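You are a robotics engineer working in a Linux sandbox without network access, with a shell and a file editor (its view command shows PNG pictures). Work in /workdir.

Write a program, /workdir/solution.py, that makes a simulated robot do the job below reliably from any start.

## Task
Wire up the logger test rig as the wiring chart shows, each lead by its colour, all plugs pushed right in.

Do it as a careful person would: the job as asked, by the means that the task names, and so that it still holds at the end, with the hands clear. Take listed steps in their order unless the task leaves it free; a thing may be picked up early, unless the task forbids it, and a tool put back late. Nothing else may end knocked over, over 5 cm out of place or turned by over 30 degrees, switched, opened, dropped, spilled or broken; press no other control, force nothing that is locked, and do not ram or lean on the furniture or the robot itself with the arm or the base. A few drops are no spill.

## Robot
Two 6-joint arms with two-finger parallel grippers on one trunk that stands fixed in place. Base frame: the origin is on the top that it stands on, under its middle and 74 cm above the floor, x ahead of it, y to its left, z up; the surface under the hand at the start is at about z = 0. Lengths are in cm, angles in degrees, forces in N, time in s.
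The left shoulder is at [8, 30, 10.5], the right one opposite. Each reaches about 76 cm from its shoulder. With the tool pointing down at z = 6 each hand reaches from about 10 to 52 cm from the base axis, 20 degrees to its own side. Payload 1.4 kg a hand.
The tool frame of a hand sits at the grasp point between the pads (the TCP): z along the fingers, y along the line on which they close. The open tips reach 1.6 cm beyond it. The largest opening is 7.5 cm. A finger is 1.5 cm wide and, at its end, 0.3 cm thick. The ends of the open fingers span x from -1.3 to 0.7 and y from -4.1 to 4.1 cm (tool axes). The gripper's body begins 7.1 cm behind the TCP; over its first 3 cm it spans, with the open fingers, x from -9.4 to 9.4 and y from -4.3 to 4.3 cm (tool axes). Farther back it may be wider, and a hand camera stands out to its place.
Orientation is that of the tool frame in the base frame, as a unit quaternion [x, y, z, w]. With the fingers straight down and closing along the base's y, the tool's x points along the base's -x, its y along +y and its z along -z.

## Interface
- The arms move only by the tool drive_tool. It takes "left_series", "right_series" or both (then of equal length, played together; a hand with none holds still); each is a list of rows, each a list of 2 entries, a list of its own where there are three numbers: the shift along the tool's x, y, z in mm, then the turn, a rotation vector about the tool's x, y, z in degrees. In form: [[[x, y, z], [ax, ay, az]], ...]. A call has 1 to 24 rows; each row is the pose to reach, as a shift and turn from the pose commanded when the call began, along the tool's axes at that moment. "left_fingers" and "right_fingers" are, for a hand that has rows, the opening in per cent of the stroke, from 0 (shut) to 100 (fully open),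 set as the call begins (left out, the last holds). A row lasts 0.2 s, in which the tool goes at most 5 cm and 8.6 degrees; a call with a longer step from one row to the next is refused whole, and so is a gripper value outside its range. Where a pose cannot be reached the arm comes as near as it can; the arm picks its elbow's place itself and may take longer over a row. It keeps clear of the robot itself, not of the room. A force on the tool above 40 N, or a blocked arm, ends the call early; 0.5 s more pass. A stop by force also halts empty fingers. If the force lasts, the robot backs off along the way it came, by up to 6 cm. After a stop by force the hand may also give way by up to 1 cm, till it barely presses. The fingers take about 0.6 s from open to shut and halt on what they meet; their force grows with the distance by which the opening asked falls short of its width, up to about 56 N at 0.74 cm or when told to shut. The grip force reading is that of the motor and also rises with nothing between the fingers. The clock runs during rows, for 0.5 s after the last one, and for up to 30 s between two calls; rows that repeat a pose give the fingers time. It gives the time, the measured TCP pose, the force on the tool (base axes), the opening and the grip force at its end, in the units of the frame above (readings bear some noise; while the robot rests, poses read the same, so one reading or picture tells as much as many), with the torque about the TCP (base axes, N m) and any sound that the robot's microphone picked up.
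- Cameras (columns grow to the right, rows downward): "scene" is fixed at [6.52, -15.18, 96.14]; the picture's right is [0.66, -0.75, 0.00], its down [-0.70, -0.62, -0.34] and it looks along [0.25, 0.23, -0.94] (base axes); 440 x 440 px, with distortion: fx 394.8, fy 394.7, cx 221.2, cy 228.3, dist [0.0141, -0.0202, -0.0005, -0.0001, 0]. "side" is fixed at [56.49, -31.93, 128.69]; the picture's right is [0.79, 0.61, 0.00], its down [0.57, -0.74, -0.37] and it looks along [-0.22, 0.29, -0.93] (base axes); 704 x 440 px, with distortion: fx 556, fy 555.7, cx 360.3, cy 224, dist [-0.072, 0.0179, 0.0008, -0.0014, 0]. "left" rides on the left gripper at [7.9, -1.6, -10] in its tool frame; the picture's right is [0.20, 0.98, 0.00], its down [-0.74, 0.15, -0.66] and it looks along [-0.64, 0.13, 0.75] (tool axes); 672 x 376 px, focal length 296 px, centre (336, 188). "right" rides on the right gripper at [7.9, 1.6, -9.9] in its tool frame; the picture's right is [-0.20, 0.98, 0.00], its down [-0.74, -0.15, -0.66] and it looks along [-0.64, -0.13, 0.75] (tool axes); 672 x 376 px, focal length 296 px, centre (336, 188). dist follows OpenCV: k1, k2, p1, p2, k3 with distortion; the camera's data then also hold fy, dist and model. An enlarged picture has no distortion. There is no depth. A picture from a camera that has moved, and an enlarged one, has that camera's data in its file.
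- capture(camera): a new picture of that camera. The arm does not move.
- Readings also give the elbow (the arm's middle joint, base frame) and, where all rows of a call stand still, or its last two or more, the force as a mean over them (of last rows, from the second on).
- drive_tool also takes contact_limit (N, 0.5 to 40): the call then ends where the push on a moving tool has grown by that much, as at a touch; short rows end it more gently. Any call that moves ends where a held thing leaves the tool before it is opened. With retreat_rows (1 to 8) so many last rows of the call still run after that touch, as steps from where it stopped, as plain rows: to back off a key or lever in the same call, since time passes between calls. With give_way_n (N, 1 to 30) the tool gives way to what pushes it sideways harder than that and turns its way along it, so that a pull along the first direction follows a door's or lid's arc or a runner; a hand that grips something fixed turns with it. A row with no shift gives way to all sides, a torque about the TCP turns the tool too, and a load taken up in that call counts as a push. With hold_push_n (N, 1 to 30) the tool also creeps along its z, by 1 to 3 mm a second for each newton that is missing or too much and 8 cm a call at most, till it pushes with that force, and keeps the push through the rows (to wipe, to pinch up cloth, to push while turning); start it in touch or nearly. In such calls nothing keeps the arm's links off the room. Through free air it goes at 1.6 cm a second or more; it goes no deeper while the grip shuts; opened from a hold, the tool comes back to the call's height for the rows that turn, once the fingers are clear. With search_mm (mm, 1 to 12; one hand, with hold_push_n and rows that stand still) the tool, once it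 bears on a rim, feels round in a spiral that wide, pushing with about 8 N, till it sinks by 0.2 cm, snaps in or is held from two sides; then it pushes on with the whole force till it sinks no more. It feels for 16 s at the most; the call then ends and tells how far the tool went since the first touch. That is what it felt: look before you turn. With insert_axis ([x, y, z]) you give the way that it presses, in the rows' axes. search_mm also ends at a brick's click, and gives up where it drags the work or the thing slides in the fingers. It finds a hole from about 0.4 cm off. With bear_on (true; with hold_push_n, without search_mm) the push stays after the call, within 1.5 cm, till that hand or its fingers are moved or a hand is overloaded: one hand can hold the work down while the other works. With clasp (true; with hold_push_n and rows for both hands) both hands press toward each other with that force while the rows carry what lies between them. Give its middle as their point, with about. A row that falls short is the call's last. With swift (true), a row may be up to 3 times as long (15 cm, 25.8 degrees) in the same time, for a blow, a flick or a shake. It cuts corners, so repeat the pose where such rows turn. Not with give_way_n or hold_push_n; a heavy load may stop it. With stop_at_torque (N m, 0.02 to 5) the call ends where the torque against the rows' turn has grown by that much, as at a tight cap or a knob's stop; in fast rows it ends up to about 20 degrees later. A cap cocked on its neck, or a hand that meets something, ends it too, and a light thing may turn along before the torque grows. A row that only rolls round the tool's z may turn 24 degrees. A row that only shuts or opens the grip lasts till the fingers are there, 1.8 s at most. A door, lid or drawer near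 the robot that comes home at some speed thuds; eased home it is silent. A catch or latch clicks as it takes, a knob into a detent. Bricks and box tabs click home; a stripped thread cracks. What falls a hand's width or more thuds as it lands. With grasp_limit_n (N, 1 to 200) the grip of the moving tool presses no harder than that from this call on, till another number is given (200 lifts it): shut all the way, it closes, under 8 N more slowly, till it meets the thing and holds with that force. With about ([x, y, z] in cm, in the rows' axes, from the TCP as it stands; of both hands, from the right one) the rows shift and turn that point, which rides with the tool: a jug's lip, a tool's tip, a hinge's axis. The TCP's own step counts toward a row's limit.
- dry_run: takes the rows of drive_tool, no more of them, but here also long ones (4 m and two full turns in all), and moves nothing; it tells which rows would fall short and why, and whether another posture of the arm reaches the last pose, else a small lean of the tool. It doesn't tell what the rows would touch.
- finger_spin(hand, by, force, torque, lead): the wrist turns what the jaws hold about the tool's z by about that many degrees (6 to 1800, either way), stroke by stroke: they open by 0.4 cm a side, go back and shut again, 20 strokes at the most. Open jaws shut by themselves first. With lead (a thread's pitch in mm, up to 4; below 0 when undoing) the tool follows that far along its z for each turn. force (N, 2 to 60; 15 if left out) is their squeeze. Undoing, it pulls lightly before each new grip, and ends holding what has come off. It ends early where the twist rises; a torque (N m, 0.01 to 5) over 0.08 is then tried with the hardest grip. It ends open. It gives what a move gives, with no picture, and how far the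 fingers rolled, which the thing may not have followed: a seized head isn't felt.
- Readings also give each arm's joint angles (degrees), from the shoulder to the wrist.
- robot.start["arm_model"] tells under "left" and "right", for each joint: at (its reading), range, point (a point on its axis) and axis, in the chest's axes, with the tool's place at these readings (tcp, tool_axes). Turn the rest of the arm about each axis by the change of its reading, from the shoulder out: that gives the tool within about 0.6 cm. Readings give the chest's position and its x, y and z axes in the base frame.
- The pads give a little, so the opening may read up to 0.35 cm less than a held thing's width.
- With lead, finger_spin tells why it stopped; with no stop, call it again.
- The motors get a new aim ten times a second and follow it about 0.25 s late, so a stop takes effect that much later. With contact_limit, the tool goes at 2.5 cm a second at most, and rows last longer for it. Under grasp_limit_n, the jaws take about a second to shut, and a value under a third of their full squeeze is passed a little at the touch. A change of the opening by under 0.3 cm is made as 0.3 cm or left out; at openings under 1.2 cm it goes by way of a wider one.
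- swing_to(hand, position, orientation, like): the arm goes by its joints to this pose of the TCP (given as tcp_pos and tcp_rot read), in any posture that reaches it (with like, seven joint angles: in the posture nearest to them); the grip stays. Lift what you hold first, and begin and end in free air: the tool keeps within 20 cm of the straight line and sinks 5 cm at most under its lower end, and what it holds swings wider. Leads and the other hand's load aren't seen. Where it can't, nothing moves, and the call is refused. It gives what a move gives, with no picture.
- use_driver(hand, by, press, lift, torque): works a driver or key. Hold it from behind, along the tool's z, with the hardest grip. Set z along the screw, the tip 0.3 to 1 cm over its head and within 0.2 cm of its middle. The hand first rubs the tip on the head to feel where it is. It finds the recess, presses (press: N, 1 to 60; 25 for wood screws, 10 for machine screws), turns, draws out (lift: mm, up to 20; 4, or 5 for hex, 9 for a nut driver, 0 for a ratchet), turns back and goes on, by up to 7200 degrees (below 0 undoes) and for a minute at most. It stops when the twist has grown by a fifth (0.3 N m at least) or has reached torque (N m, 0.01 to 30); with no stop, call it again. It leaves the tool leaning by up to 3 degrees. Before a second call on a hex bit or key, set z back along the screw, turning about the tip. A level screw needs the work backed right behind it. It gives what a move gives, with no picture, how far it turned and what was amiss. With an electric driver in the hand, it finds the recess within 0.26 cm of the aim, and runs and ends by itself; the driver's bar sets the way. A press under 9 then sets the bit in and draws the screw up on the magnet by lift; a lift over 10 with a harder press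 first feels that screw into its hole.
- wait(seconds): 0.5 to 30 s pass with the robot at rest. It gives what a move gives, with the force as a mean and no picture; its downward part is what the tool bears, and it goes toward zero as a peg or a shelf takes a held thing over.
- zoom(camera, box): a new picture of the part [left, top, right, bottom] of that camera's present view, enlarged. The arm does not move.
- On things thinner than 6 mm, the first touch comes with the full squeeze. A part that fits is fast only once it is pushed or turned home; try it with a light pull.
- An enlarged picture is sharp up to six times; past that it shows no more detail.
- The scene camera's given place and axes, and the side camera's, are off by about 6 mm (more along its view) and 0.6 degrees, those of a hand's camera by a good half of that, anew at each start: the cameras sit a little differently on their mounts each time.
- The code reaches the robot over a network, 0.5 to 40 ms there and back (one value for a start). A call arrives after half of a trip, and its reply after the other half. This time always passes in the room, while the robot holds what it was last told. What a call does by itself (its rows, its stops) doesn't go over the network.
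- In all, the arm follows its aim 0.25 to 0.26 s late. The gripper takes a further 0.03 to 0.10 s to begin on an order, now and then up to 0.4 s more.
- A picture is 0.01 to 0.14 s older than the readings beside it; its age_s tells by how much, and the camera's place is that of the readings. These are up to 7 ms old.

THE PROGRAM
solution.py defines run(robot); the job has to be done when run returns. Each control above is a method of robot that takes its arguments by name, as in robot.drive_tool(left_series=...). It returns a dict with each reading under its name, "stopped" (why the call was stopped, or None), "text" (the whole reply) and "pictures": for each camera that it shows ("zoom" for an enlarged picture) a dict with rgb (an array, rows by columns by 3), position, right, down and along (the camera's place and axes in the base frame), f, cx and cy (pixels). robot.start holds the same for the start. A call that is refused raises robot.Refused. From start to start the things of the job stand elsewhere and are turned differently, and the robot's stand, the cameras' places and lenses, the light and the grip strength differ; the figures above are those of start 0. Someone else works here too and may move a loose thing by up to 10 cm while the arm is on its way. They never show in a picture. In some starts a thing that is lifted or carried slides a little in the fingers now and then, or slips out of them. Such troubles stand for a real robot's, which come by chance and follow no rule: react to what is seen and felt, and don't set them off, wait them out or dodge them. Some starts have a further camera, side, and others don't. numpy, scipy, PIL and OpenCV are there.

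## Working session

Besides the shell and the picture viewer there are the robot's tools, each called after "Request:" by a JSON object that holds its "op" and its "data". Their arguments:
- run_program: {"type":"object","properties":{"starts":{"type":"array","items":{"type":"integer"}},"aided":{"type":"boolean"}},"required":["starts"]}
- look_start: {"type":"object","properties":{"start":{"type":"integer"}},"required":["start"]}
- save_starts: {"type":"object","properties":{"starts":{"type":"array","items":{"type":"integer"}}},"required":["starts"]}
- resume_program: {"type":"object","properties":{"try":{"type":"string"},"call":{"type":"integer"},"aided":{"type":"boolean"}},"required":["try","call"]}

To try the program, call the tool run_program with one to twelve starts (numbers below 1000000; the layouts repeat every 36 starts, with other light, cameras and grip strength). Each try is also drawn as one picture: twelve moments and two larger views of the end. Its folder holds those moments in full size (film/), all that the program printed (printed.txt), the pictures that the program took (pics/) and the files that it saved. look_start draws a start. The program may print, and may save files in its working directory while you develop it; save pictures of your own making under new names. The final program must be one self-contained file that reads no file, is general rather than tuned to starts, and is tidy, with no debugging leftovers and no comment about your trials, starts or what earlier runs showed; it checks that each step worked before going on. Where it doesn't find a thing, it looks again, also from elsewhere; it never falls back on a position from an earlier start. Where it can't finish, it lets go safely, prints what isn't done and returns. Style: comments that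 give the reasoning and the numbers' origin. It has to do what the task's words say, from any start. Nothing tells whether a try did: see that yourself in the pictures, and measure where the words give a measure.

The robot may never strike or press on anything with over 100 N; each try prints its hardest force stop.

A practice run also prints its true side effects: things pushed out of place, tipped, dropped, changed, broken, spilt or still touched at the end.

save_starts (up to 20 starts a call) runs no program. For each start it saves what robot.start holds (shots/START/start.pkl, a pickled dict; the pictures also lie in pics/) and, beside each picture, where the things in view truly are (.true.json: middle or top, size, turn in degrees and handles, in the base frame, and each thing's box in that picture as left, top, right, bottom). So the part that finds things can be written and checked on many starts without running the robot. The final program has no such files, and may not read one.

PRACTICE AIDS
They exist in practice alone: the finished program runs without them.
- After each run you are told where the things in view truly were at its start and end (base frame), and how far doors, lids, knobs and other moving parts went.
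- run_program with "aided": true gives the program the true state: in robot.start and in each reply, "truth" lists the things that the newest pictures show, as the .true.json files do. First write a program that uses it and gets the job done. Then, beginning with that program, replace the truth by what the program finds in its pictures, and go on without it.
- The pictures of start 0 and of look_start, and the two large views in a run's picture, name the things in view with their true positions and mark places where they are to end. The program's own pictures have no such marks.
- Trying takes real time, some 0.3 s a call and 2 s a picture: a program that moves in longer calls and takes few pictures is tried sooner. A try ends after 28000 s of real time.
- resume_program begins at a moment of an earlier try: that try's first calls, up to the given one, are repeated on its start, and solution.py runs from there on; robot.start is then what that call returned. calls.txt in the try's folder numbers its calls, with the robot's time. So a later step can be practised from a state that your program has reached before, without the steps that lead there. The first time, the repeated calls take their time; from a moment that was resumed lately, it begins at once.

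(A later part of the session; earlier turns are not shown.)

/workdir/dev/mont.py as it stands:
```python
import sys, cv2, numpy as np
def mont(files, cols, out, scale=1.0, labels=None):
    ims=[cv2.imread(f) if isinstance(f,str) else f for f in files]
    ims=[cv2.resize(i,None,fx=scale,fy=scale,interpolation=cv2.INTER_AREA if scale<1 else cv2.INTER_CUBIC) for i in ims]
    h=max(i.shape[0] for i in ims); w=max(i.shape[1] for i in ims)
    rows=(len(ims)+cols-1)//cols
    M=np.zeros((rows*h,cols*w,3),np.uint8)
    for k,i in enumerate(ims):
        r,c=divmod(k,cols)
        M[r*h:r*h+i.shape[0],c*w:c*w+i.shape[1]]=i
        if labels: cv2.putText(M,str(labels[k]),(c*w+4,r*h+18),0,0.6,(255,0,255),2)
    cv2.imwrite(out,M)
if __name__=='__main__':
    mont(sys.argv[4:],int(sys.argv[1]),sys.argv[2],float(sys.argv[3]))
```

View /workdir/dev/v/a.png

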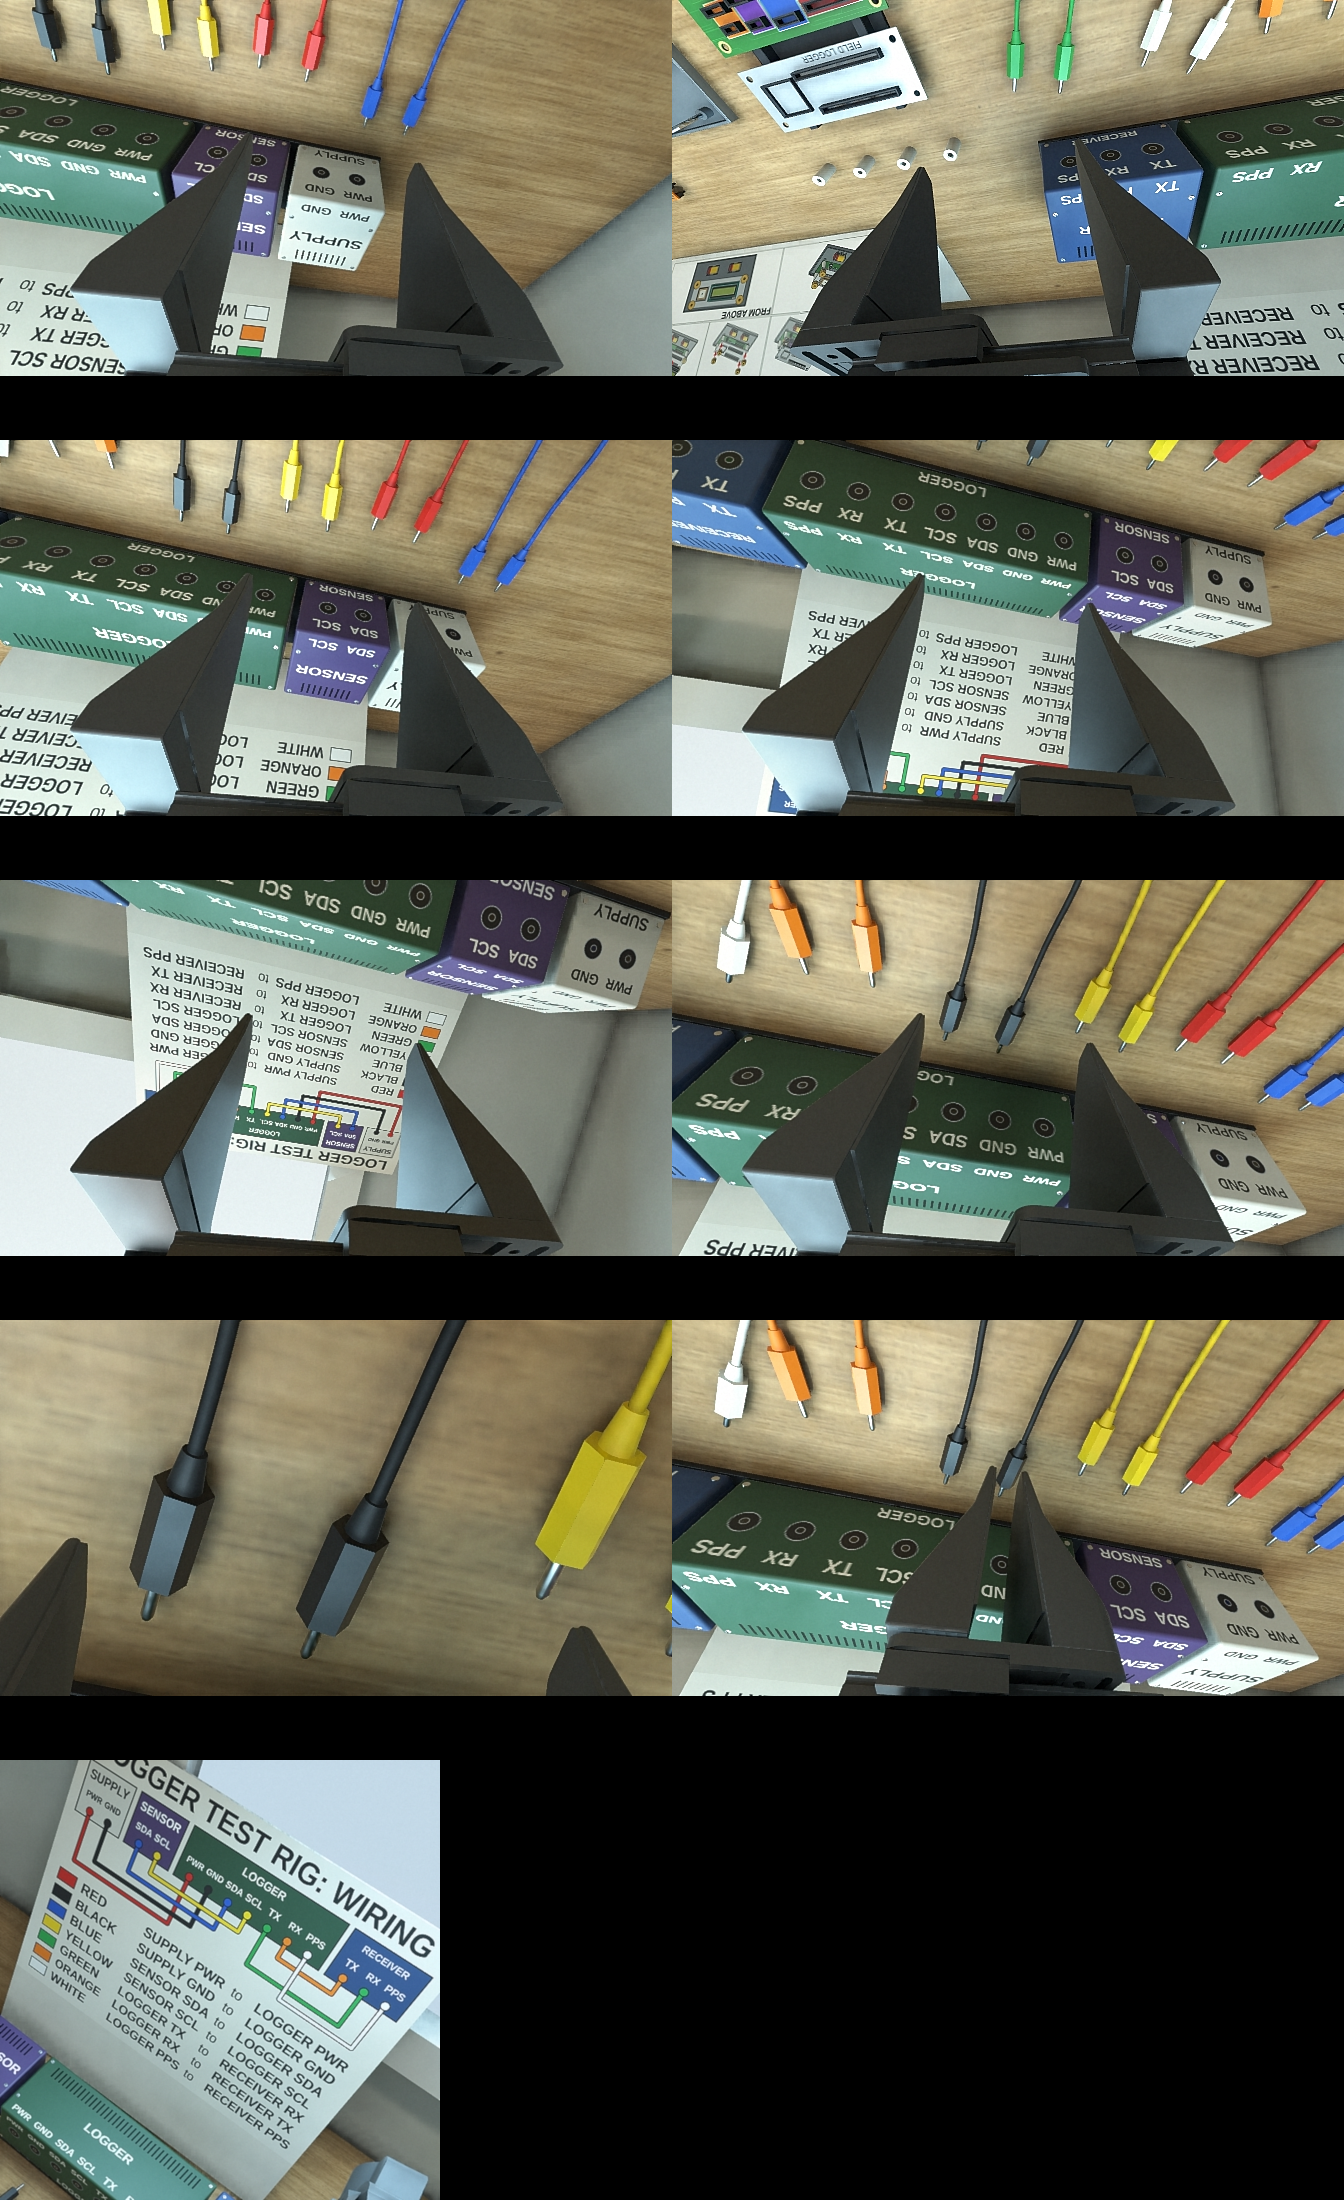

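```bash
cd /workdir; cat > dev/kin.py <<'E'
import numpy as np
from scipy.spatial.transform import Rotation as Rot
DOWN = np.diag([-1.0, 1.0, -1.0])
def ori(yaw=0, pitch=0):
    return Rot.from_euler('z', yaw, degrees=True).as_matrix() @ Rot.from_euler('y', -pitch, degrees=True).as_matrix() @ DOWN
J=[0,1,3,4,5,6]
def rotm(v):
    import cv2
    return cv2.Rodrigues(np.asarray(v,float))[0]
class Kin:
    def __init__(s, start, h):
        m=start['arm_model'][h]; c=np.array(start['chest position'])
        s.q0=np.array(m['at'])[J]; s.lim=np.array(m['range'])[J]
        s.pt=np.array(m['point'])[J]+c; s.ax=np.array(m['axis'])[J]; s.ax/=np.linalg.norm(s.ax,axis=1)[:,None]
        s.p0=np.array(m['tcp'])+c; s.R0=Rot.from_matrix(np.array(m['tool_axes']).T).as_matrix()
    def fk(s,q,jac=False):
        R=np.eye(3); t=np.zeros(3); A=[];P=[]
        for i in range(6):
            A.append(R@s.ax[i]); P.append(R@s.pt[i]+t)
            Ri=rotm(s.ax[i]*np.radians(q[i]-s.q0[i]))
            t=t+R@(s.pt[i]-Ri@s.pt[i]); R=R@Ri
        p=R@s.p0+t
        if jac:
            A=np.array(A);P=np.array(P)
            return p,R@s.R0,np.vstack([np.cross(A,p-P).T,A.T]),P
        return p,R@s.R0
    def ik(s,p,R,q=None):
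        q=(s.q0 if q is None else q).copy()
        for it in range(60):
            p1,R1,Jm,_=s.fk(q,True)
            e=np.r_[p-p1,Rot.from_matrix(R@R1.T).as_rotvec()*20]
            if np.linalg.norm(e)<0.01: break
            Jm=Jm.copy(); Jm[3:]*=20
            dq=np.degrees(np.linalg.solve(Jm.T@Jm+1*np.eye(6),Jm.T@e))
            dq*=min(1,20/np.abs(dq).max())
            q=np.clip(q+dq,s.lim[:,0],s.lim[:,1])
        return q,np.linalg.norm(e)
if __name__=='__main__':
    import pickle
    st=pickle.load(open('../shots/0/start.pkl','rb'))
    k=Kin(st,'left')
    print(k.fk(np.array([5.0, 18.7, 75.1, 87.7, 89.7, 4.8])))
    for pitch,z in [(0,1.6),(15,4),(30,4),(30,12),(30,20),(40,4)]:
        print('pitch',pitch,'z',z)
        for x in range(60,14,-5):
            print(x,' '.join((lambda r:'%3.0f'%r[0][2] if r[1]<0.1 else '  .')(k.ik(np.array([x,y,z]),ori(0,pitch))) for y in range(55,-21,-5)))
E
cd dev; python3 kin.py
```

```text
(array([36.12766584, 26.91020271, 15.97273586]), array([[-0.9996429 ,  0.00334821, -0.02651139],
       [ 0.0034273 ,  0.99998981, -0.00293842],
       [ 0.02650128, -0.00302823, -0.99964419]]))
pitch 0 z 1.6
60   .   .   .   .   .   .   .   .   .   .   .   .   .   .   .   .
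55   .   .   .   .   .   .   .   .   .   .   .   .   .   .   .   .
50   .   .  32  45  50  52  50  45  32   .   .   .   .   .   .   .
45  39  56  65  72  75  76  75  72  65  56  39   .   .   .   .   .
40  66  77  85  90  93  94  93  90  85  77  66  50   .   .   .   .
35  83  93 100 105 108 109 108 105 100  92  83  70  52   .   .   .
30  96 105 112 117 120 122 120 117 112 105  96  84  69  47   .   .
25 107 116 123 128 132 133 132 128 123 116 107  95  81  63  31   .
20 115 124 132 138 141 143 141 138 132 124 115 104  90  74  50   .
15 122 131 139 146 149 151 149 146 139 131 122 110  97  81  60   .
pitch 15 z 4
60   .   .   .   .   .   .   .   .   .   .   .   .   .   .   .   .
55   .   .  36  47  53  54  53  47  36   .   .   .   .   .   .   .
50  41  57  67  73  76  78  76  73  67  57  41   .   .   .   .   .
45  66  77  85  90  94  95  94  90  85  77  66  50   .   .   .   .
40  83  92  99 105 108 109 108 105  99  92  83  70  52   .   .   .
35  95 104 111 117 120 121 120 117 111 104  95  84  68  46   .   .
30 105 114 121 127 130 131 130 127 121 114 105  94  80  62  26   .
25 113 122 130 135 139 140 139 135 130 122 113 102  88  72  47   .
20 119 128 136 142 146 147 146 142 136 128 119 108  94  78  57   .
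15 123 133 141 147 150 152 150 147 141 133 123 112  98  83  62   .
pitch 30 z 4
60   .  36  50  58  62  64  62  58  50  36   .   .   .   .   .   .
55  53  66  74  80  83  84  83  80  74  66  53  27   .   .   .   .
50  74  84  91  96  99 100  99  96  91  84  74  59  35   .   .   .
45  88  98 105 110 113 114 113 110 105  98  88  76  60  30   .   .
40 100 109 116 121 124 126 124 121 116 109 100  89  74  54   .   .
35 109 119 126 131 135 136 135 131 126 119 109  98  85  67  40   .
30 117 126 134 140 143 145 143 140 134 126 117 106  92  76  53   .
25 122 132 140 146 150 151 150 146 140 132 122 111  98  82  61   .
20 125 135 144 150 154 156 154 150 144 135 125 114 101  85  65  29
15 127 137 145 151 155 156 155 151 145 136 127 115 102  86  67  33
pitch 30 z 12
60   .   .   .  30  39  41  39  30   .   .   .   .   .   .   .   .
55   .  44  56  63  67  68  67  63  56  44   .   .   .   .   .   .
50  55  68  76  82  85  86  85  82  76  67  55  32   .   .   .   .
45  73  83  90  96  99 100  99  96  90  83  73  58  33   .   .   .
40  85  95 102 107 110 111 110 107 102  95  85  73  56   .   .   .
35  95 104 111 116 119 120 119 116 111 104  95  83  68  46   .   .
30 102 111 118 124 127 128 127 124 118 111 102  91  77  58   .   .
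25 107 116 124 129 132 133 132 129 124 116 107  96  82  65  35   .
20 110 119 127 132 135 136 135 132 127 119 110  99  86  69  42   .
15 111 120 127 132 136 137 136 132 127 120 111 100  87  70  44   .
pitch 30 z 20
60   .   .   .   .   .   .   .   .   .   .   .   .   .   .   .   .
55   .   .   .  21  34  37  34  20   .   .   .   .   .   .   .   .
50   .  34  50  58  62  63  62  58  50  34   .   .   .   .   .   .
45  44  59  69  75  78  79  78  75  69  59  44   .   .   .   .   .
40  62  74  82  87  90  91  90  87  82  74  62  45   .   .   .   .
35  74  84  91  96  99 100  99  96  91  84  74  60  35   .   .   .
30  82  91  98 103 106 107 106 103  98  91  82  69  50   .   .   .
25  87  96 103 108 111 112 111 108 103  96  87  75  58   .   .   .
20  90  99 106 111 114 115 114 111 106  99  90  78  62   .   .   .
15  91 100   .   .   . 116   .   .   . 100  91   .   .   .   .   .
pitch 40 z 4
60  51  64  73  78  82  83  82  78  73  64  51  22   .   .   .   .
55  73  83  90  95  98  99  98  95  90  83  73  59  35   .   .   .
50  88  98 104 109 112 113 112 109 104  97  88  76  60  31   .   .
45 101 109 116 121 125 126 125 121 116 109 101  89  75  56   .   .
40 110 119 127 132 135 136 135 132 127 119 110  99  86  69  43   .
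35 118 128 135 141 145 146 145 141 135 128 118 107  94  78  56   .
30 124 134 142 148 152 154 152 148 142 134 124 113 100  84  64  24
25 128 138 146 153 157 159 157 153 146 138 128 116 103  87  68  36
20 129 139 148 155 159 161 159 155 148 139 129 117 104  89  69  39
15 128 138 147 153 157 159 157 153 147 138 128 117 103  88  69  37
```

```bash
cd /workdir; cat > solution.py <<'E'
import numpy as np, pickle, time
from scipy.spatial.transform import Rotation as Rot

DOWN = np.diag([-1.0, 1.0, -1.0])
def ori(yaw=0, pitch=0):
    return Rot.from_euler('z', yaw, degrees=True).as_matrix() @ Rot.from_euler('y', -pitch, degrees=True).as_matrix() @ DOWN

class B:
    def __init__(s, robot):
        s.r = robot; s.last = robot.start; s.log=[]
    def pose(s, h):
        return np.array(s.last[h+'_tcp_pos']), Rot.from_quat(s.last[h+'_tcp_rot']).as_matrix()
    def move(s, h, p, R, step=2.5, **kw):
        p0, R0 = s.pose(h)
        d = R0.T @ (np.array(p)-p0)*10
        rv = Rot.from_matrix(R0.T@R).as_rotvec(degrees=True)
        n = int(max(np.linalg.norm(d)/10/step, np.linalg.norm(rv)/6, 1))+1
        rows = [[list(map(float,d*k/n)), list(map(float,rv*k/n))] for k in range(1, n+1)]
        rows+=[rows[-1]]
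        s.last = s.r.drive_tool(**{h+'_series': rows}, **kw)
        p1,R1=s.pose(h)
        print('move',h,p,'err',np.round(p1-p,2),np.round(Rot.from_matrix(R1@R.T).as_rotvec(degrees=True),2),s.last[h+'_force'],s.last['stopped'])
        return s.last
    def snap(s,h,box=None):
        r=s.r.capture(camera=h) if box is None else s.r.zoom(camera=h,box=box)
        pic=list(r['pictures'].values())[0]
        s.log.append(dict(hand=h,box=box,pic=pic,read={k:v for k,v in s.last.items() if k not in('pictures','text')},truth=r.get('truth')))

def run(robot):
    b = B(robot)
    for h,sg in (('left',1),('right',-1)):
        b.move(h,[34,28*sg,13],ori(0,15)); b.snap(h)
        for (x,y,z,yaw,p) in [(32,22,16,0,20),(32,22,7,0,30),(33,14,5,0,30),(33,14,12,20*sg,20),(33,6,5,0,30),(33,6,12,0,20),(33,0,8,-20*sg,30),(33,-4,5,0,30),
                              (30,4,20,0,25),(28,12,8,-30*sg,25),(28,12,8,25*sg,25),(33,18,5,0,30),(33,26,5,0,30),(34,26,10,-25*sg,20)]:
            b.move(h,[x,y*sg,z],ori(yaw,p)); b.snap(h)
            if z==5: b.snap(h,[224,100,448,226])
        b.move(h,[30,35*sg,14],ori(0,25))
    pickle.dump(dict(log=b.log,start={k:v for k,v in robot.start.items() if k!='pictures'}),open('log.pkl','wb'))
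E
```

```text
(no output)
```

Request:
{"op": "run_program", "data": {"starts": [0,5,12], "aided": true}}

```text
start 0: the program ran to its end; ended at 54 s after 72 calls; force stops 0; side effects: none; picture: runs/004_start0/film.png
truly, at the start (base frame, cm): red patch lead middle [26.1, 23.4, 0.3]; red patch plug middle [36.5, 24.6, 0.6], turned -95.0 degrees; red patch plug middle [36.2, 20.6, 0.6], turned -95.0 degrees; black patch lead middle [29.1, 7.3, 0.3]; black patch plug middle [39.5, 8.0, 0.6], turned -98.0 degrees; black patch plug middle [39.3, 4.0, 0.6], turned -99.0 degrees; blue patch lead middle [29.3, 32.4, 0.3]; blue patch plug middle [39.7, 34.4, 0.6], turned -90.0 degrees; blue patch plug middle [39.7, 30.4, 0.6], turned -90.0 degrees; yellow patch lead middle [26.5, 15.0, 0.3]; yellow patch plug middle [37.2, 16.4, 0.6], turned -87.0 degrees; yellow patch plug middle [36.3, 12.9, 0.6], turned -92.0 degrees; green patch lead middle [26.7, -19.4, 0.3]; green patch plug middle [37.2, -20.2, 0.6], turned -105.0 degrees; green patch plug middle [36.1, -24.1, 0.6], turned -105.0 degrees; orange patch lead middle [25.7, -3.8, 0.3]
truly, at the end (base frame, cm): red patch lead middle [26.1, 23.4, 0.3]; red patch plug middle [36.5, 24.6, 0.6], turned -95.0 degrees; red patch plug middle [36.2, 20.6, 0.6], turned -95.0 degrees; black patch lead middle [29.1, 7.3, 0.3]; black patch plug middle [39.5, 8.0, 0.6], turned -98.0 degrees; black patch plug middle [39.3, 4.0, 0.6], turned -99.0 degrees; blue patch lead middle [29.3, 32.4, 0.3]; blue patch plug middle [39.7, 34.4, 0.6], turned -90.0 degrees; blue patch plug middle [39.7, 30.4, 0.6], turned -90.0 degrees; yellow patch lead middle [26.5, 15.0, 0.3]; yellow patch plug middle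 [37.2, 16.4, 0.6], turned -87.0 degrees; yellow patch plug middle [36.3, 12.9, 0.6], turned -92.0 degrees; green patch lead middle [26.7, -19.4, 0.3]; green patch plug middle [37.2, -20.2, 0.6], turned -105.0 degrees; green patch plug middle [36.1, -24.1, 0.6], turned -105.0 degrees; orange patch lead middle [25.7, -3.8, 0.3]
] [-0.3, 1.4, -0.4] None
move left [33, 14, 12] err [ 0.25 -0.29  0.29] [ 0.11 -0.91 -0.48] [0.6, 1.1, -0.4] None
move left [33, 6, 5] err [ 0.16 -0.23  0.37] [-1.18  0.2   0.87] [-0.2, -0.2, 0.3] None
move left [33, 6, 12] err [-0.1   0.1  -0.35] [ 0.72 -0.39 -0.11] [-1.3, 1.7, -0.7] None
move left [33, 0, 8] err [ 0.14 -0.09  0.4 ] [-0.47  0.57  0.3 ] [0.6, 0.0, 1.1] None
move left [33, -4, 5] err [-0.04  0.14 -0.42] [ 0.26  0.09 -0.52] [-0.6, 2.7, -1.5] None
move left [30, 4, 20] err [-0.16 -0.34 -0.58] [ 0.85 -0.18  0.42] [0.9, -0.3, -0.9] None
move left [28, 12, 8] err [0.08 0.02 0.42] [ 0.17  0.08 -0.13] [-0.1, -1.0, 0.1] None
move left [28, 12, 8] err [-0.08  0.15  0.  ] [-0.86 -0.02 -0.35] [-1.0, 1.5, -1.4] None
move left [33, 18, 5] err [ 0.08 -0.11  0.06] [0.35 0.2  0.45] [0.5, -1.5, 0.1] None
move left [33, 26, 5] err [0.12 0.05 0.04] [0.13 0.2  0.39] [0.5, -0.2, 0.0] None
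move left [34, 26, 10] err [-0.31 -0.08 -0.13] [-0.22 -0.61 -0.46] [-0.8, 0.0, -0.8] None
move left [30, 35, 14] err [ 0.18  0.02 -0.28] [ 0.32  0.76 -0.4 ] [0.6, -0.8, -0.4] None
move right [34, -28, 13] err [ 0.01 -0.09 -0.03] [0.1  0.3  0.13] [0.4, -0.6, 0.4] None
move right [32, -22, 16] err [-0.05  0.02 -0.41] [-0.13  0.3   0.09] [0.3, -0.7, -0.2] None
move right [32, -22, 7] err [0.13 0.01 0.47] [ 0.06 -0.13 -0.22] [0.4, 0.9, 0.2] None
move right [33, -14, 5] err [-0.37 -0.24 -0.22] [-0.22 -0.02 -0.06] [-1.5, -1.1, 0.0] None
move right [33, -14, 12] err [0.2  0.23 0.14] [-0.05 -0.69  0.36] [-2.0, -0.3, -0.4] None
move right [33, -6, 5] err [0.16 0.13 0.35] [ 0.68  0.2  -0.77] [0.8, 0.2, -0.3] None
move right [33, -6, 12] err [-0.16 -0.04 -0.22] [-0.66 -0.39  0.46] [-1.5, -0.9, -1.4] None
move right [33, 0, 8] err [ 0.27 -0.05  0.41] [ 0.86  0.16 -0.57] [-0.7, 0.7, 1.0] None
move right [33, 4, 5] err [-0.19 -0.11 -0.38] [-0.26  0.34  0.52] [-0.5, -1.5, -0.1] None
move right [30, -4, 20] err [-0.1   0.38 -0.57] [-1.11  0.18  0.22] [-0.7, 0.6, -2.3] None
move right [28, -12, 8] err [0.15 0.06 0.41] [ 0.25 -0.16 -0.39] [0.6, 1.6, 0.9] None
move right [28, -12, 8] err [-0.13 -0.08 -0.03] [0.59 0.04 0.52] [0.3, -1.0, -0.1] None
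move right [33, -18, 5] err [0.14 0.02 0.05] [-0.38  0.09 -0.34] [0.3, 1.0, 0.3] None
move right [33, -26, 5] err [-0.02 -0.03 -0.06] [ 0.   -0.13  0.  ] [0.6, 0.2, 0.4] None
move right [34, -26, 10] err [-0.21  0.   -0.1 ] [ 0.11 -0.16 -0.11] [-0.3, 0.4, -0.1] None
move right [30, -35, 14] err [0.22 0.06 0.02] [-0.1   0.4   0.45] [1.0, 0.6, -0.2] None

start 5: the program ran to its end; ended at 55 s after 72 calls; force stops 0; side effects: none; picture: runs/004_start5/film.png
truly, at the start (base frame, cm): red patch lead middle [29.8, 14.2, 0.3]; red patch plug middle [40.3, 14.2, 0.6], turned -101.0 degrees; red patch plug middle [39.6, 10.3, 0.6], turned -101.0 degrees; black patch lead middle [26.4, -6.8, 0.3]; black patch plug middle [36.5, -3.8, 0.6], turned -85.0 degrees; black patch plug middle [36.8, -7.8, 0.6], turned -85.0 degrees; blue patch lead middle [26.4, 24.3, 0.3]; blue patch plug middle [36.9, 24.7, 0.6], turned -99.0 degrees; blue patch plug middle [36.3, 20.7, 0.6], turned -99.0 degrees; yellow patch lead middle [31.2, 3.7, 0.3]; yellow patch plug middle [41.7, 4.2, 0.6], turned -99.0 degrees; yellow patch plug middle [41.1, 0.2, 0.6], turned -99.0 degrees; green patch lead middle [30.6, -34.8, 0.3]; green patch plug middle [40.5, -31.1, 0.6], turned -81.0 degrees; green patch plug middle [41.1, -35.1, 0.6], turned -81.0 degrees; orange patch lead middle [30.4, -15.7, 0.3]
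truly, at the end (base frame, cm): red patch lead middle [29.8, 14.2, 0.3]; red patch plug middle [40.3, 14.2, 0.6], turned -101.0 degrees; red patch plug middle [39.6, 10.3, 0.6], turned -101.0 degrees; black patch lead middle [26.4, -6.8, 0.3]; black patch plug middle [36.5, -3.8, 0.6], turned -85.0 degrees; black patch plug middle [36.8, -7.8, 0.6], turned -85.0 degrees; blue patch lead middle [26.4, 24.3, 0.3]; blue patch plug middle [36.9, 24.7, 0.6], turned -99.0 degrees; blue patch plug middle [36.3, 20.7, 0.6], turned -99.0 degrees; yellow patch lead middle [31.2, 3.7, 0.3]; yellow patch plug middle [41.7, 4.2, 0.6], turned -99.0 degrees; yellow patch plug middle [41.1, 0.2, 0.6], turned -99.0 degrees; green patch lead middle [30.6, -34.8, 0.3]; green patch plug middle [40.5, -31.1, 0.6], turned -81.0 degrees; green patch plug middle [41.1, -35.1, 0.6], turned -81.0 degrees; orange patch lead middle [30.4, -15.7, 0.3]
 1.3, -0.1] None
move left [33, 14, 12] err [ 0.13 -0.16  0.21] [ 0.58 -1.19 -0.17] [-0.8, 0.7, -0.2] None
move left [33, 6, 5] err [ 0.13 -0.33  0.46] [-1.29  0.31  0.84] [-0.4, 1.4, 1.0] None
move left [33, 6, 12] err [-0.03  0.21 -0.48] [ 0.78 -0.62 -0.44] [-0.1, 0.0, -0.9] None
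move left [33, 0, 8] err [ 0.   -0.15  0.28] [-0.5   0.58  0.41] [0.3, -1.6, 0.7] None
move left [33, -4, 5] err [-0.11  0.12 -0.09] [-0.15  0.2  -0.75] [-0.5, 2.0, 0.4] None
move left [30, 4, 20] err [-0.01 -0.33 -0.62] [1.41 0.04 0.55] [0.5, -0.8, -0.6] None
move left [28, 12, 8] err [ 0.01 -0.18  0.29] [-0.46 -0.47 -0.1 ] [-0.1, -2.2, 0.3] None
move left [28, 12, 8] err [-0.15  0.12  0.  ] [-0.51  0.2  -0.51] [-0.4, 1.2, 0.5] None
move left [33, 18, 5] err [0.15 0.1  0.13] [0.66 0.2  0.65] [1.2, -1.1, 0.3] None
move left [33, 26, 5] err [ 0.18 -0.21  0.05] [-0.06  0.09  0.22] [0.7, -0.8, 1.2] None
move left [34, 26, 10] err [-0.37  0.17 -0.24] [-0.31 -0.23 -0.14] [-1.1, 0.6, -0.2] None
move left [30, 35, 14] err [ 0.17  0.12 -0.47] [-0.15  0.51 -0.39] [0.5, -0.1, -0.4] None
move right [34, -28, 13] err [-0.12 -0.14 -0.15] [ 0.24  0.64 -0.08] [2.0, -0.6, 1.0] None
move right [32, -22, 16] err [-0.09 -0.03 -0.3 ] [-0.33  0.19  0.52] [0.0, -0.8, -0.9] None
move right [32, -22, 7] err [0.22 0.03 0.6 ] [ 0.2  -0.38 -0.3 ] [2.2, 0.2, 0.1] None
move right [33, -14, 5] err [-0.33 -0.03 -0.26] [-0.36 -0.02  0.02] [-1.8, -1.9, 0.4] None
move right [33, -14, 12] err [0.15 0.14 0.08] [-0.01 -0.7   0.14] [-0.1, 0.0, -1.7] None
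move right [33, -6, 5] err [0.36 0.21 0.41] [ 1.01  0.09 -0.68] [-0.6, -2.1, -0.6] None
move right [33, -6, 12] err [-0.11 -0.18 -0.33] [-0.53 -0.04  0.37] [-1.8, -2.2, -0.9] None
move right [33, 0, 8] err [0.   0.17 0.35] [ 0.22  0.05 -0.39] [0.0, 0.9, 1.2] None
move right [33, 4, 5] err [-0.04 -0.29 -0.36] [-0.32  0.2   0.75] [-0.3, -1.6, -1.3] None
move right [30, -4, 20] err [ 0.11  0.11 -0.56] [-0.76  0.04 -0.29] [-0.3, -0.1, 0.3] None
move right [28, -12, 8] err [-0.27  0.36  0.42] [ 0.17 -0.06 -0.16] [0.2, -0.1, 1.1] None
move right [28, -12, 8] err [-0.02 -0.27 -0.09] [0.73 0.01 0.43] [-0.1, -1.0, -0.2] None
move right [33, -18, 5] err [0.04 0.12 0.11] [-0.49  0.2  -0.37] [0.9, 0.5, 0.8] None
move right [33, -26, 5] err [0.13 0.01 0.08] [-0.05  0.2  -0.25] [1.8, 0.9, 0.4] None
move right [34, -26, 10] err [-0.3  -0.05 -0.2 ] [ 0.22 -0.59 -0.24] [-1.4, -0.4, -0.3] None
move right [30, -35, 14] err [ 0.45  0.01 -0.22] [-0.07  0.63  1.39] [0.0, -0.1, 0.1] None

start 12: the program ran to its end; ended at 54 s after 72 calls; force stops 0; side effects: none; picture: runs/004_start12/film.png
truly, at the start (base frame, cm): red patch lead middle [23.9, 32.5, 0.4]; red patch plug middle [34.4, 33.8, 0.6], turned -92.0 degrees; red patch plug middle [33.9, 29.8, 0.6], turned -95.0 degrees; black patch lead middle [29.0, 14.0, 0.3]; black patch plug middle [39.4, 15.7, 0.6], turned -92.0 degrees; black patch plug middle [39.3, 11.7, 0.6], turned -92.0 degrees; blue patch lead middle [27.2, 44.7, 0.3]; blue patch plug middle [37.5, 46.9, 0.6], turned -89.0 degrees; blue patch plug middle [37.5, 42.9, 0.6], turned -89.0 degrees; yellow patch lead middle [27.3, 26.3, 0.4]; yellow patch plug middle [37.3, 24.1, 0.6], turned -112.0 degrees; yellow patch plug middle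 [36.2, 20.2, 0.6], turned -113.0 degrees; green patch lead middle [23.6, -10.2, 0.3]; green patch plug middle [33.9, -7.8, 0.6], turned -88.0 degrees; green patch plug middle [34.0, -11.8, 0.6], turned -88.0 degrees; orange patch lead middle [28.9, 6.6, 0.3]
truly, at the end (base frame, cm): red patch lead middle [23.9, 32.5, 0.4]; red patch plug middle [34.4, 33.8, 0.6], turned -92.0 degrees; red patch plug middle [33.9, 29.8, 0.6], turned -95.0 degrees; black patch lead middle [29.0, 14.0, 0.3]; black patch plug middle [39.4, 15.7, 0.6], turned -92.0 degrees; black patch plug middle [39.3, 11.7, 0.6], turned -92.0 degrees; blue patch lead middle [27.2, 44.7, 0.3]; blue patch plug middle [37.5, 46.9, 0.6], turned -89.0 degrees; blue patch plug middle [37.5, 42.9, 0.6], turned -89.0 degrees; yellow patch lead middle [27.3, 26.3, 0.4]; yellow patch plug middle [37.3, 24.1, 0.6], turned -112.0 degrees; yellow patch plug middle [36.2, 20.2, 0.6], turned -113.0 degrees; green patch lead middle [23.6, -10.2, 0.3]; green patch plug middle [33.9, -7.8, 0.6], turned -88.0 degrees; green patch plug middle [34.0, -11.8, 0.6], turned -88.0 degrees; orange patch lead middle [28.9, 6.6, 0.3]
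7, 1.0, 0.2] None
move left [33, 14, 12] err [ 0.17 -0.22  0.2 ] [ 0.01 -0.7  -0.14] [-0.8, 0.7, -0.3] None
move left [33, 6, 5] err [ 0.25 -0.07  0.41] [-0.9   0.09  0.71] [1.0, 0.4, 0.5] None
move left [33, 6, 12] err [-0.22  0.04 -0.3 ] [ 0.58 -0.51 -0.01] [-1.7, 2.1, -0.9] None
move left [33, 0, 8] err [ 0.19 -0.04  0.23] [-0.52  0.47  0.42] [0.2, 0.2, 0.6] None
move left [33, -4, 5] err [-0.23  0.13 -0.33] [ 0.3   0.09 -1.11] [-1.4, 3.8, -1.0] None
move left [30, 4, 20] err [-0.04 -0.29 -0.59] [1.07 0.15 0.47] [0.4, -0.8, -1.2] None
move left [28, 12, 8] err [-0.01 -0.16  0.41] [-0.47  0.02 -0.02] [-0.4, -1.8, 1.2] None
move left [28, 12, 8] err [-0.07  0.18 -0.03] [-0.31 -0.04 -0.1 ] [-0.9, 1.2, -1.0] None
move left [33, 18, 5] err [ 0.17 -0.17  0.05] [0.3  0.34 0.2 ] [1.5, -0.9, 1.2] None
move left [33, 26, 5] err [-0.05 -0.04 -0.05] [ 0.14 -0.02 -0.08] [0.6, -0.9, 0.0] None
move left [34, 26, 10] err [-0.17  0.12  0.04] [-0.16 -0.49  0.02] [-1.2, 0.5, -0.6] None
move left [30, 35, 14] err [ 0.36 -0.05 -0.14] [-0.04  0.18 -0.36] [1.0, -0.4, -0.4] None
move right [34, -28, 13] err [ 0.11 -0.08 -0.07] [ 0.36  0.41 -0.07] [0.5, -0.3, 0.4] None
move right [32, -22, 16] err [-0.12  0.03 -0.43] [-0.51  0.3   0.26] [0.5, -0.3, -1.2] None
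move right [32, -22, 7] err [0.16 0.04 0.43] [ 0.47 -0.27  0.01] [1.2, 0.0, 0.8] None
move right [33, -14, 5] err [-0.33 -0.31 -0.12] [-0.5   0.09  0.1 ] [-1.3, -1.1, -0.6] None
move right [33, -14, 12] err [0.17 0.21 0.13] [-0.17 -1.04 -0.  ] [-1.2, 0.0, -0.2] None
move right [33, -6, 5] err [0.09 0.19 0.51] [ 1.26  0.34 -0.73] [-0.1, -0.4, 1.0] None
move right [33, -6, 12] err [-0.2  -0.02 -0.37] [-0.53 -0.28  0.37] [-1.3, -2.3, -0.4] None
move right [33, 0, 8] err [0.3  0.01 0.34] [ 0.18  0.27 -0.38] [-0.4, 0.6, 0.4] None
move right [33, 4, 5] err [-0.17 -0.09 -0.33] [-0.15  0.09  0.55] [-0.6, -2.1, -1.3] None
move right [30, -4, 20] err [-0.15  0.31 -0.66] [-1.23  0.29 -0.27] [-1.4, -1.1, -1.6] None
move right [28, -12, 8] err [0.16 0.2  0.45] [ 0.25  0.07 -0.13] [0.3, 1.9, 0.7] None
move right [28, -12, 8] err [-0.09 -0.24 -0.13] [ 1.01 -0.17  0.62] [-0.4, -1.4, -0.9] None
move right [33, -18, 5] err [0.07 0.16 0.04] [-0.8   0.2  -0.57] [0.8, 1.3, 0.3] None
move right [33, -26, 5] err [ 0.1   0.03 -0.02] [0.  0.2 0. ] [0.7, 0.9, -0.2] None
move right [34, -26, 10] err [-0.18 -0.18 -0.05] [ 0.13 -0.98  0.08] [-1.1, -0.4, -1.0] None
move right [30, -35, 14] err [ 0.19  0.04 -0.32] [0.24 1.1  0.52] [0.8, 0.3, -0.1] None
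```

```bash
cd /workdir; ls runs/004_start0 runs/004_start0/pics | grep -v json | tr '\n' ' '; cd dev; python3 -c "
import pickle,cv2
from mont import mont
L=pickle.load(open('../runs/004_start0/log.pkl','rb'))['log']
ims=[l['pic']['rgb'][...,::-1] for l in L]
mont([ims[i] for i in (1,3,4,6,7,9,12,15)],2,'v/a.png',1.0,(1,3,4,6,7,9,12,15))
"
```

```text
runs/004_start0: calls.txt film film.png log.pkl pics printed.txt solution.py  runs/004_start0/pics: 000_left.png 000_right.png 000_scene.png 000_side.png 002_left.png 004_left.png 006_left.png 009_left.png 010_zoom.png 012_left.png 014_left.png 015_zoom.png 017_left.png 020_left.png 022_left.png 023_zoom.png 025_left.png 028_left.png 030_left.png 032_left.png 033_zoom.png 036_left.png 037_zoom.png 039_left.png 042_right.png 045_right.png 047_right.png 049_right.png 050_zoom.png 052_right.png 055_right.png 056_zoom.png 058_right.png 060_right.png 062_right.png 063_zoom.png 066_right.png 068_right.png 070_right.png 073_right.png 074_zoom.png 076_right.png 077_zoom.png 079_right.png 
```

View /workdir/dev/v/a.png

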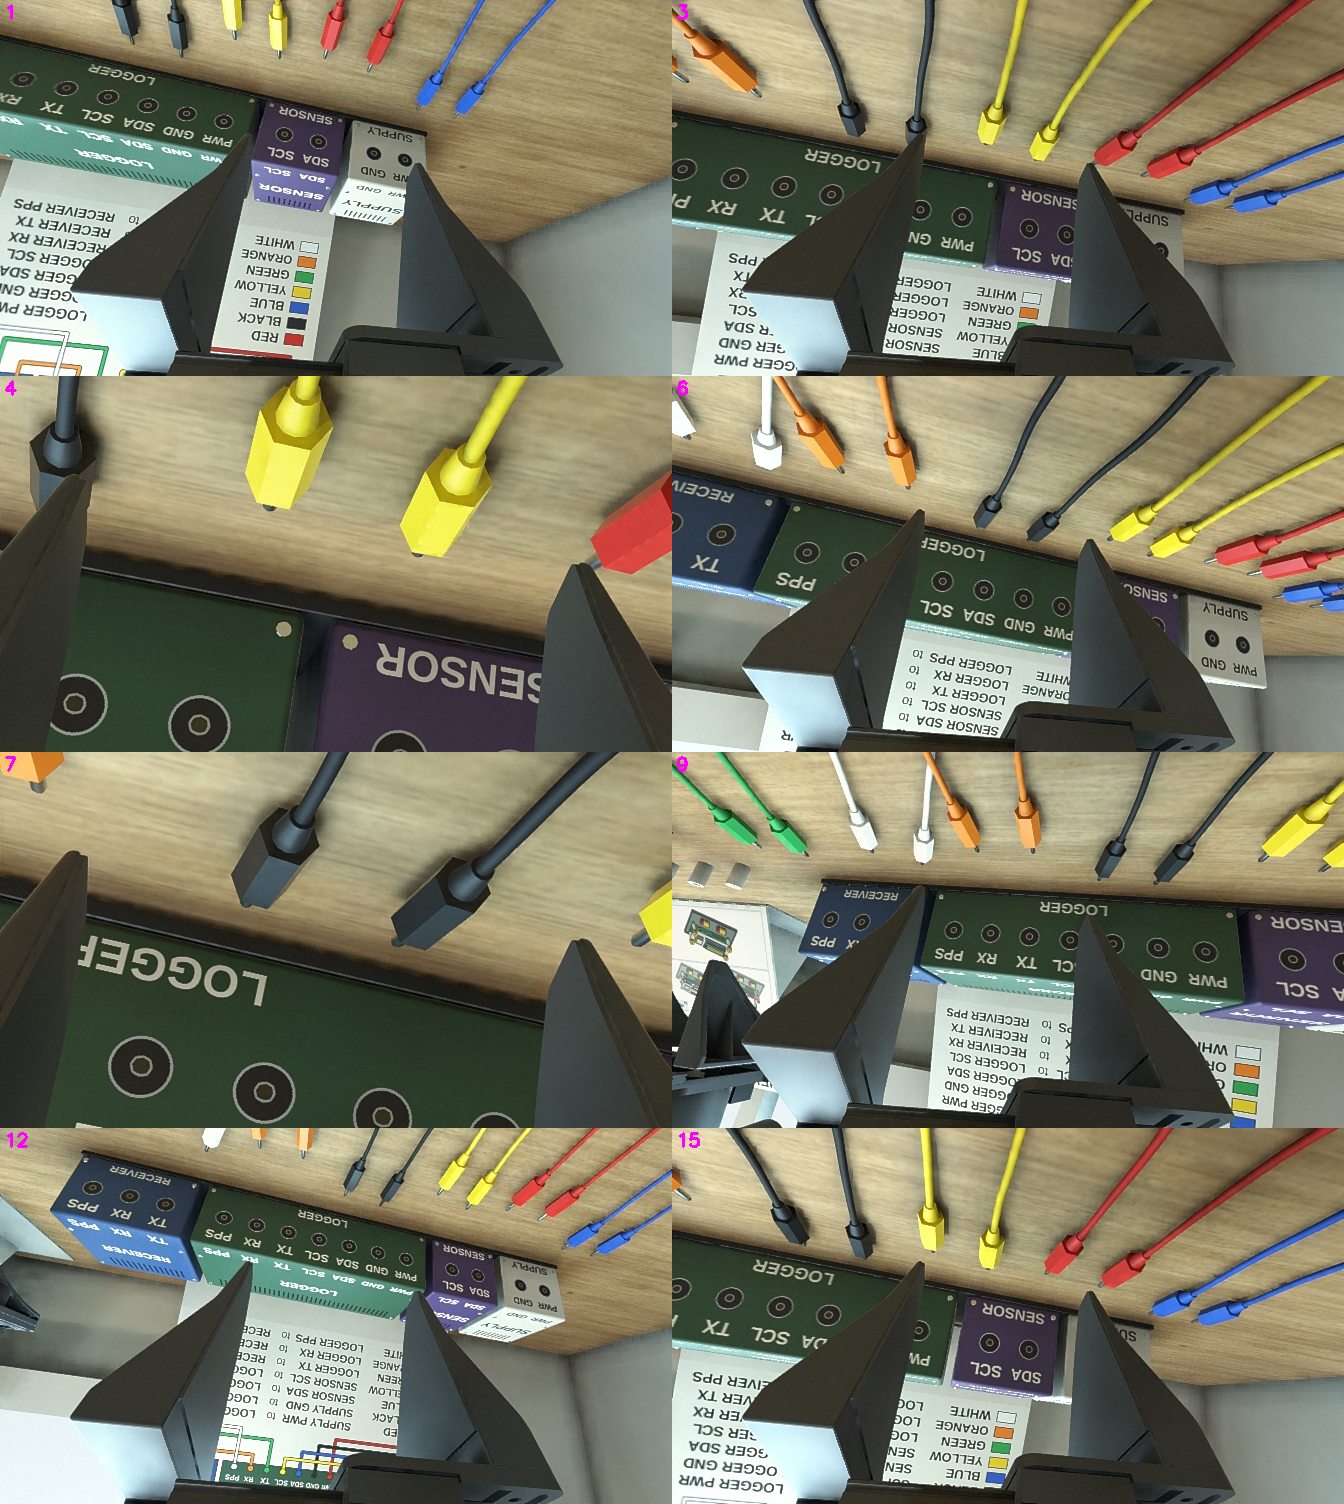

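```bash
cd /workdir/dev; cat > sfm.py <<'E'
import pickle,cv2,numpy as np,sys
from scipy.spatial.transform import Rotation as Rot
from mont import mont
def cam(pic):
    R=np.stack([pic['right'],pic['down'],pic['along']],1); R=Rot.from_matrix(R).as_matrix()
    return R,np.array(pic['position'],float),np.array([[pic['f'],0,pic['cx']],[0,pic['f'],pic['cy']],[0,0,1]])
def proj(R,t,K,P):
    c=(np.atleast_2d(P)-t)@R
    return (c[:,:2]/c[:,2:])*K[0,0]+K[:2,2]
if __name__=='__main__':
  for s in (0,5,12):
    L=pickle.load(open(f'../runs/004_start{s}/log.pkl','rb'))['log']
    ims=[]
    for i in (1,5,12,14,21,25,32,34):
        l=L[i]; R,t,K=cam(l['pic']); im=l['pic']['rgb'][...,::-1].copy()
        for th in l['truth']:
            if 'plug' in th['name']:
                u=proj(R,t,K,np.array(th['centre']))[0]
                if np.abs(u).max()<2000: cv2.circle(im,tuple(int(x) for x in u),3,(255,0,255),-1)
        ims.append(im)
    mont(ims,2,f'v/s{s}.png',0.8)
E
python3 sfm.py; python3 mont.py 2 v/a.png 1.0 v/s0.png v/s5.png
```

```text
(no output)
```

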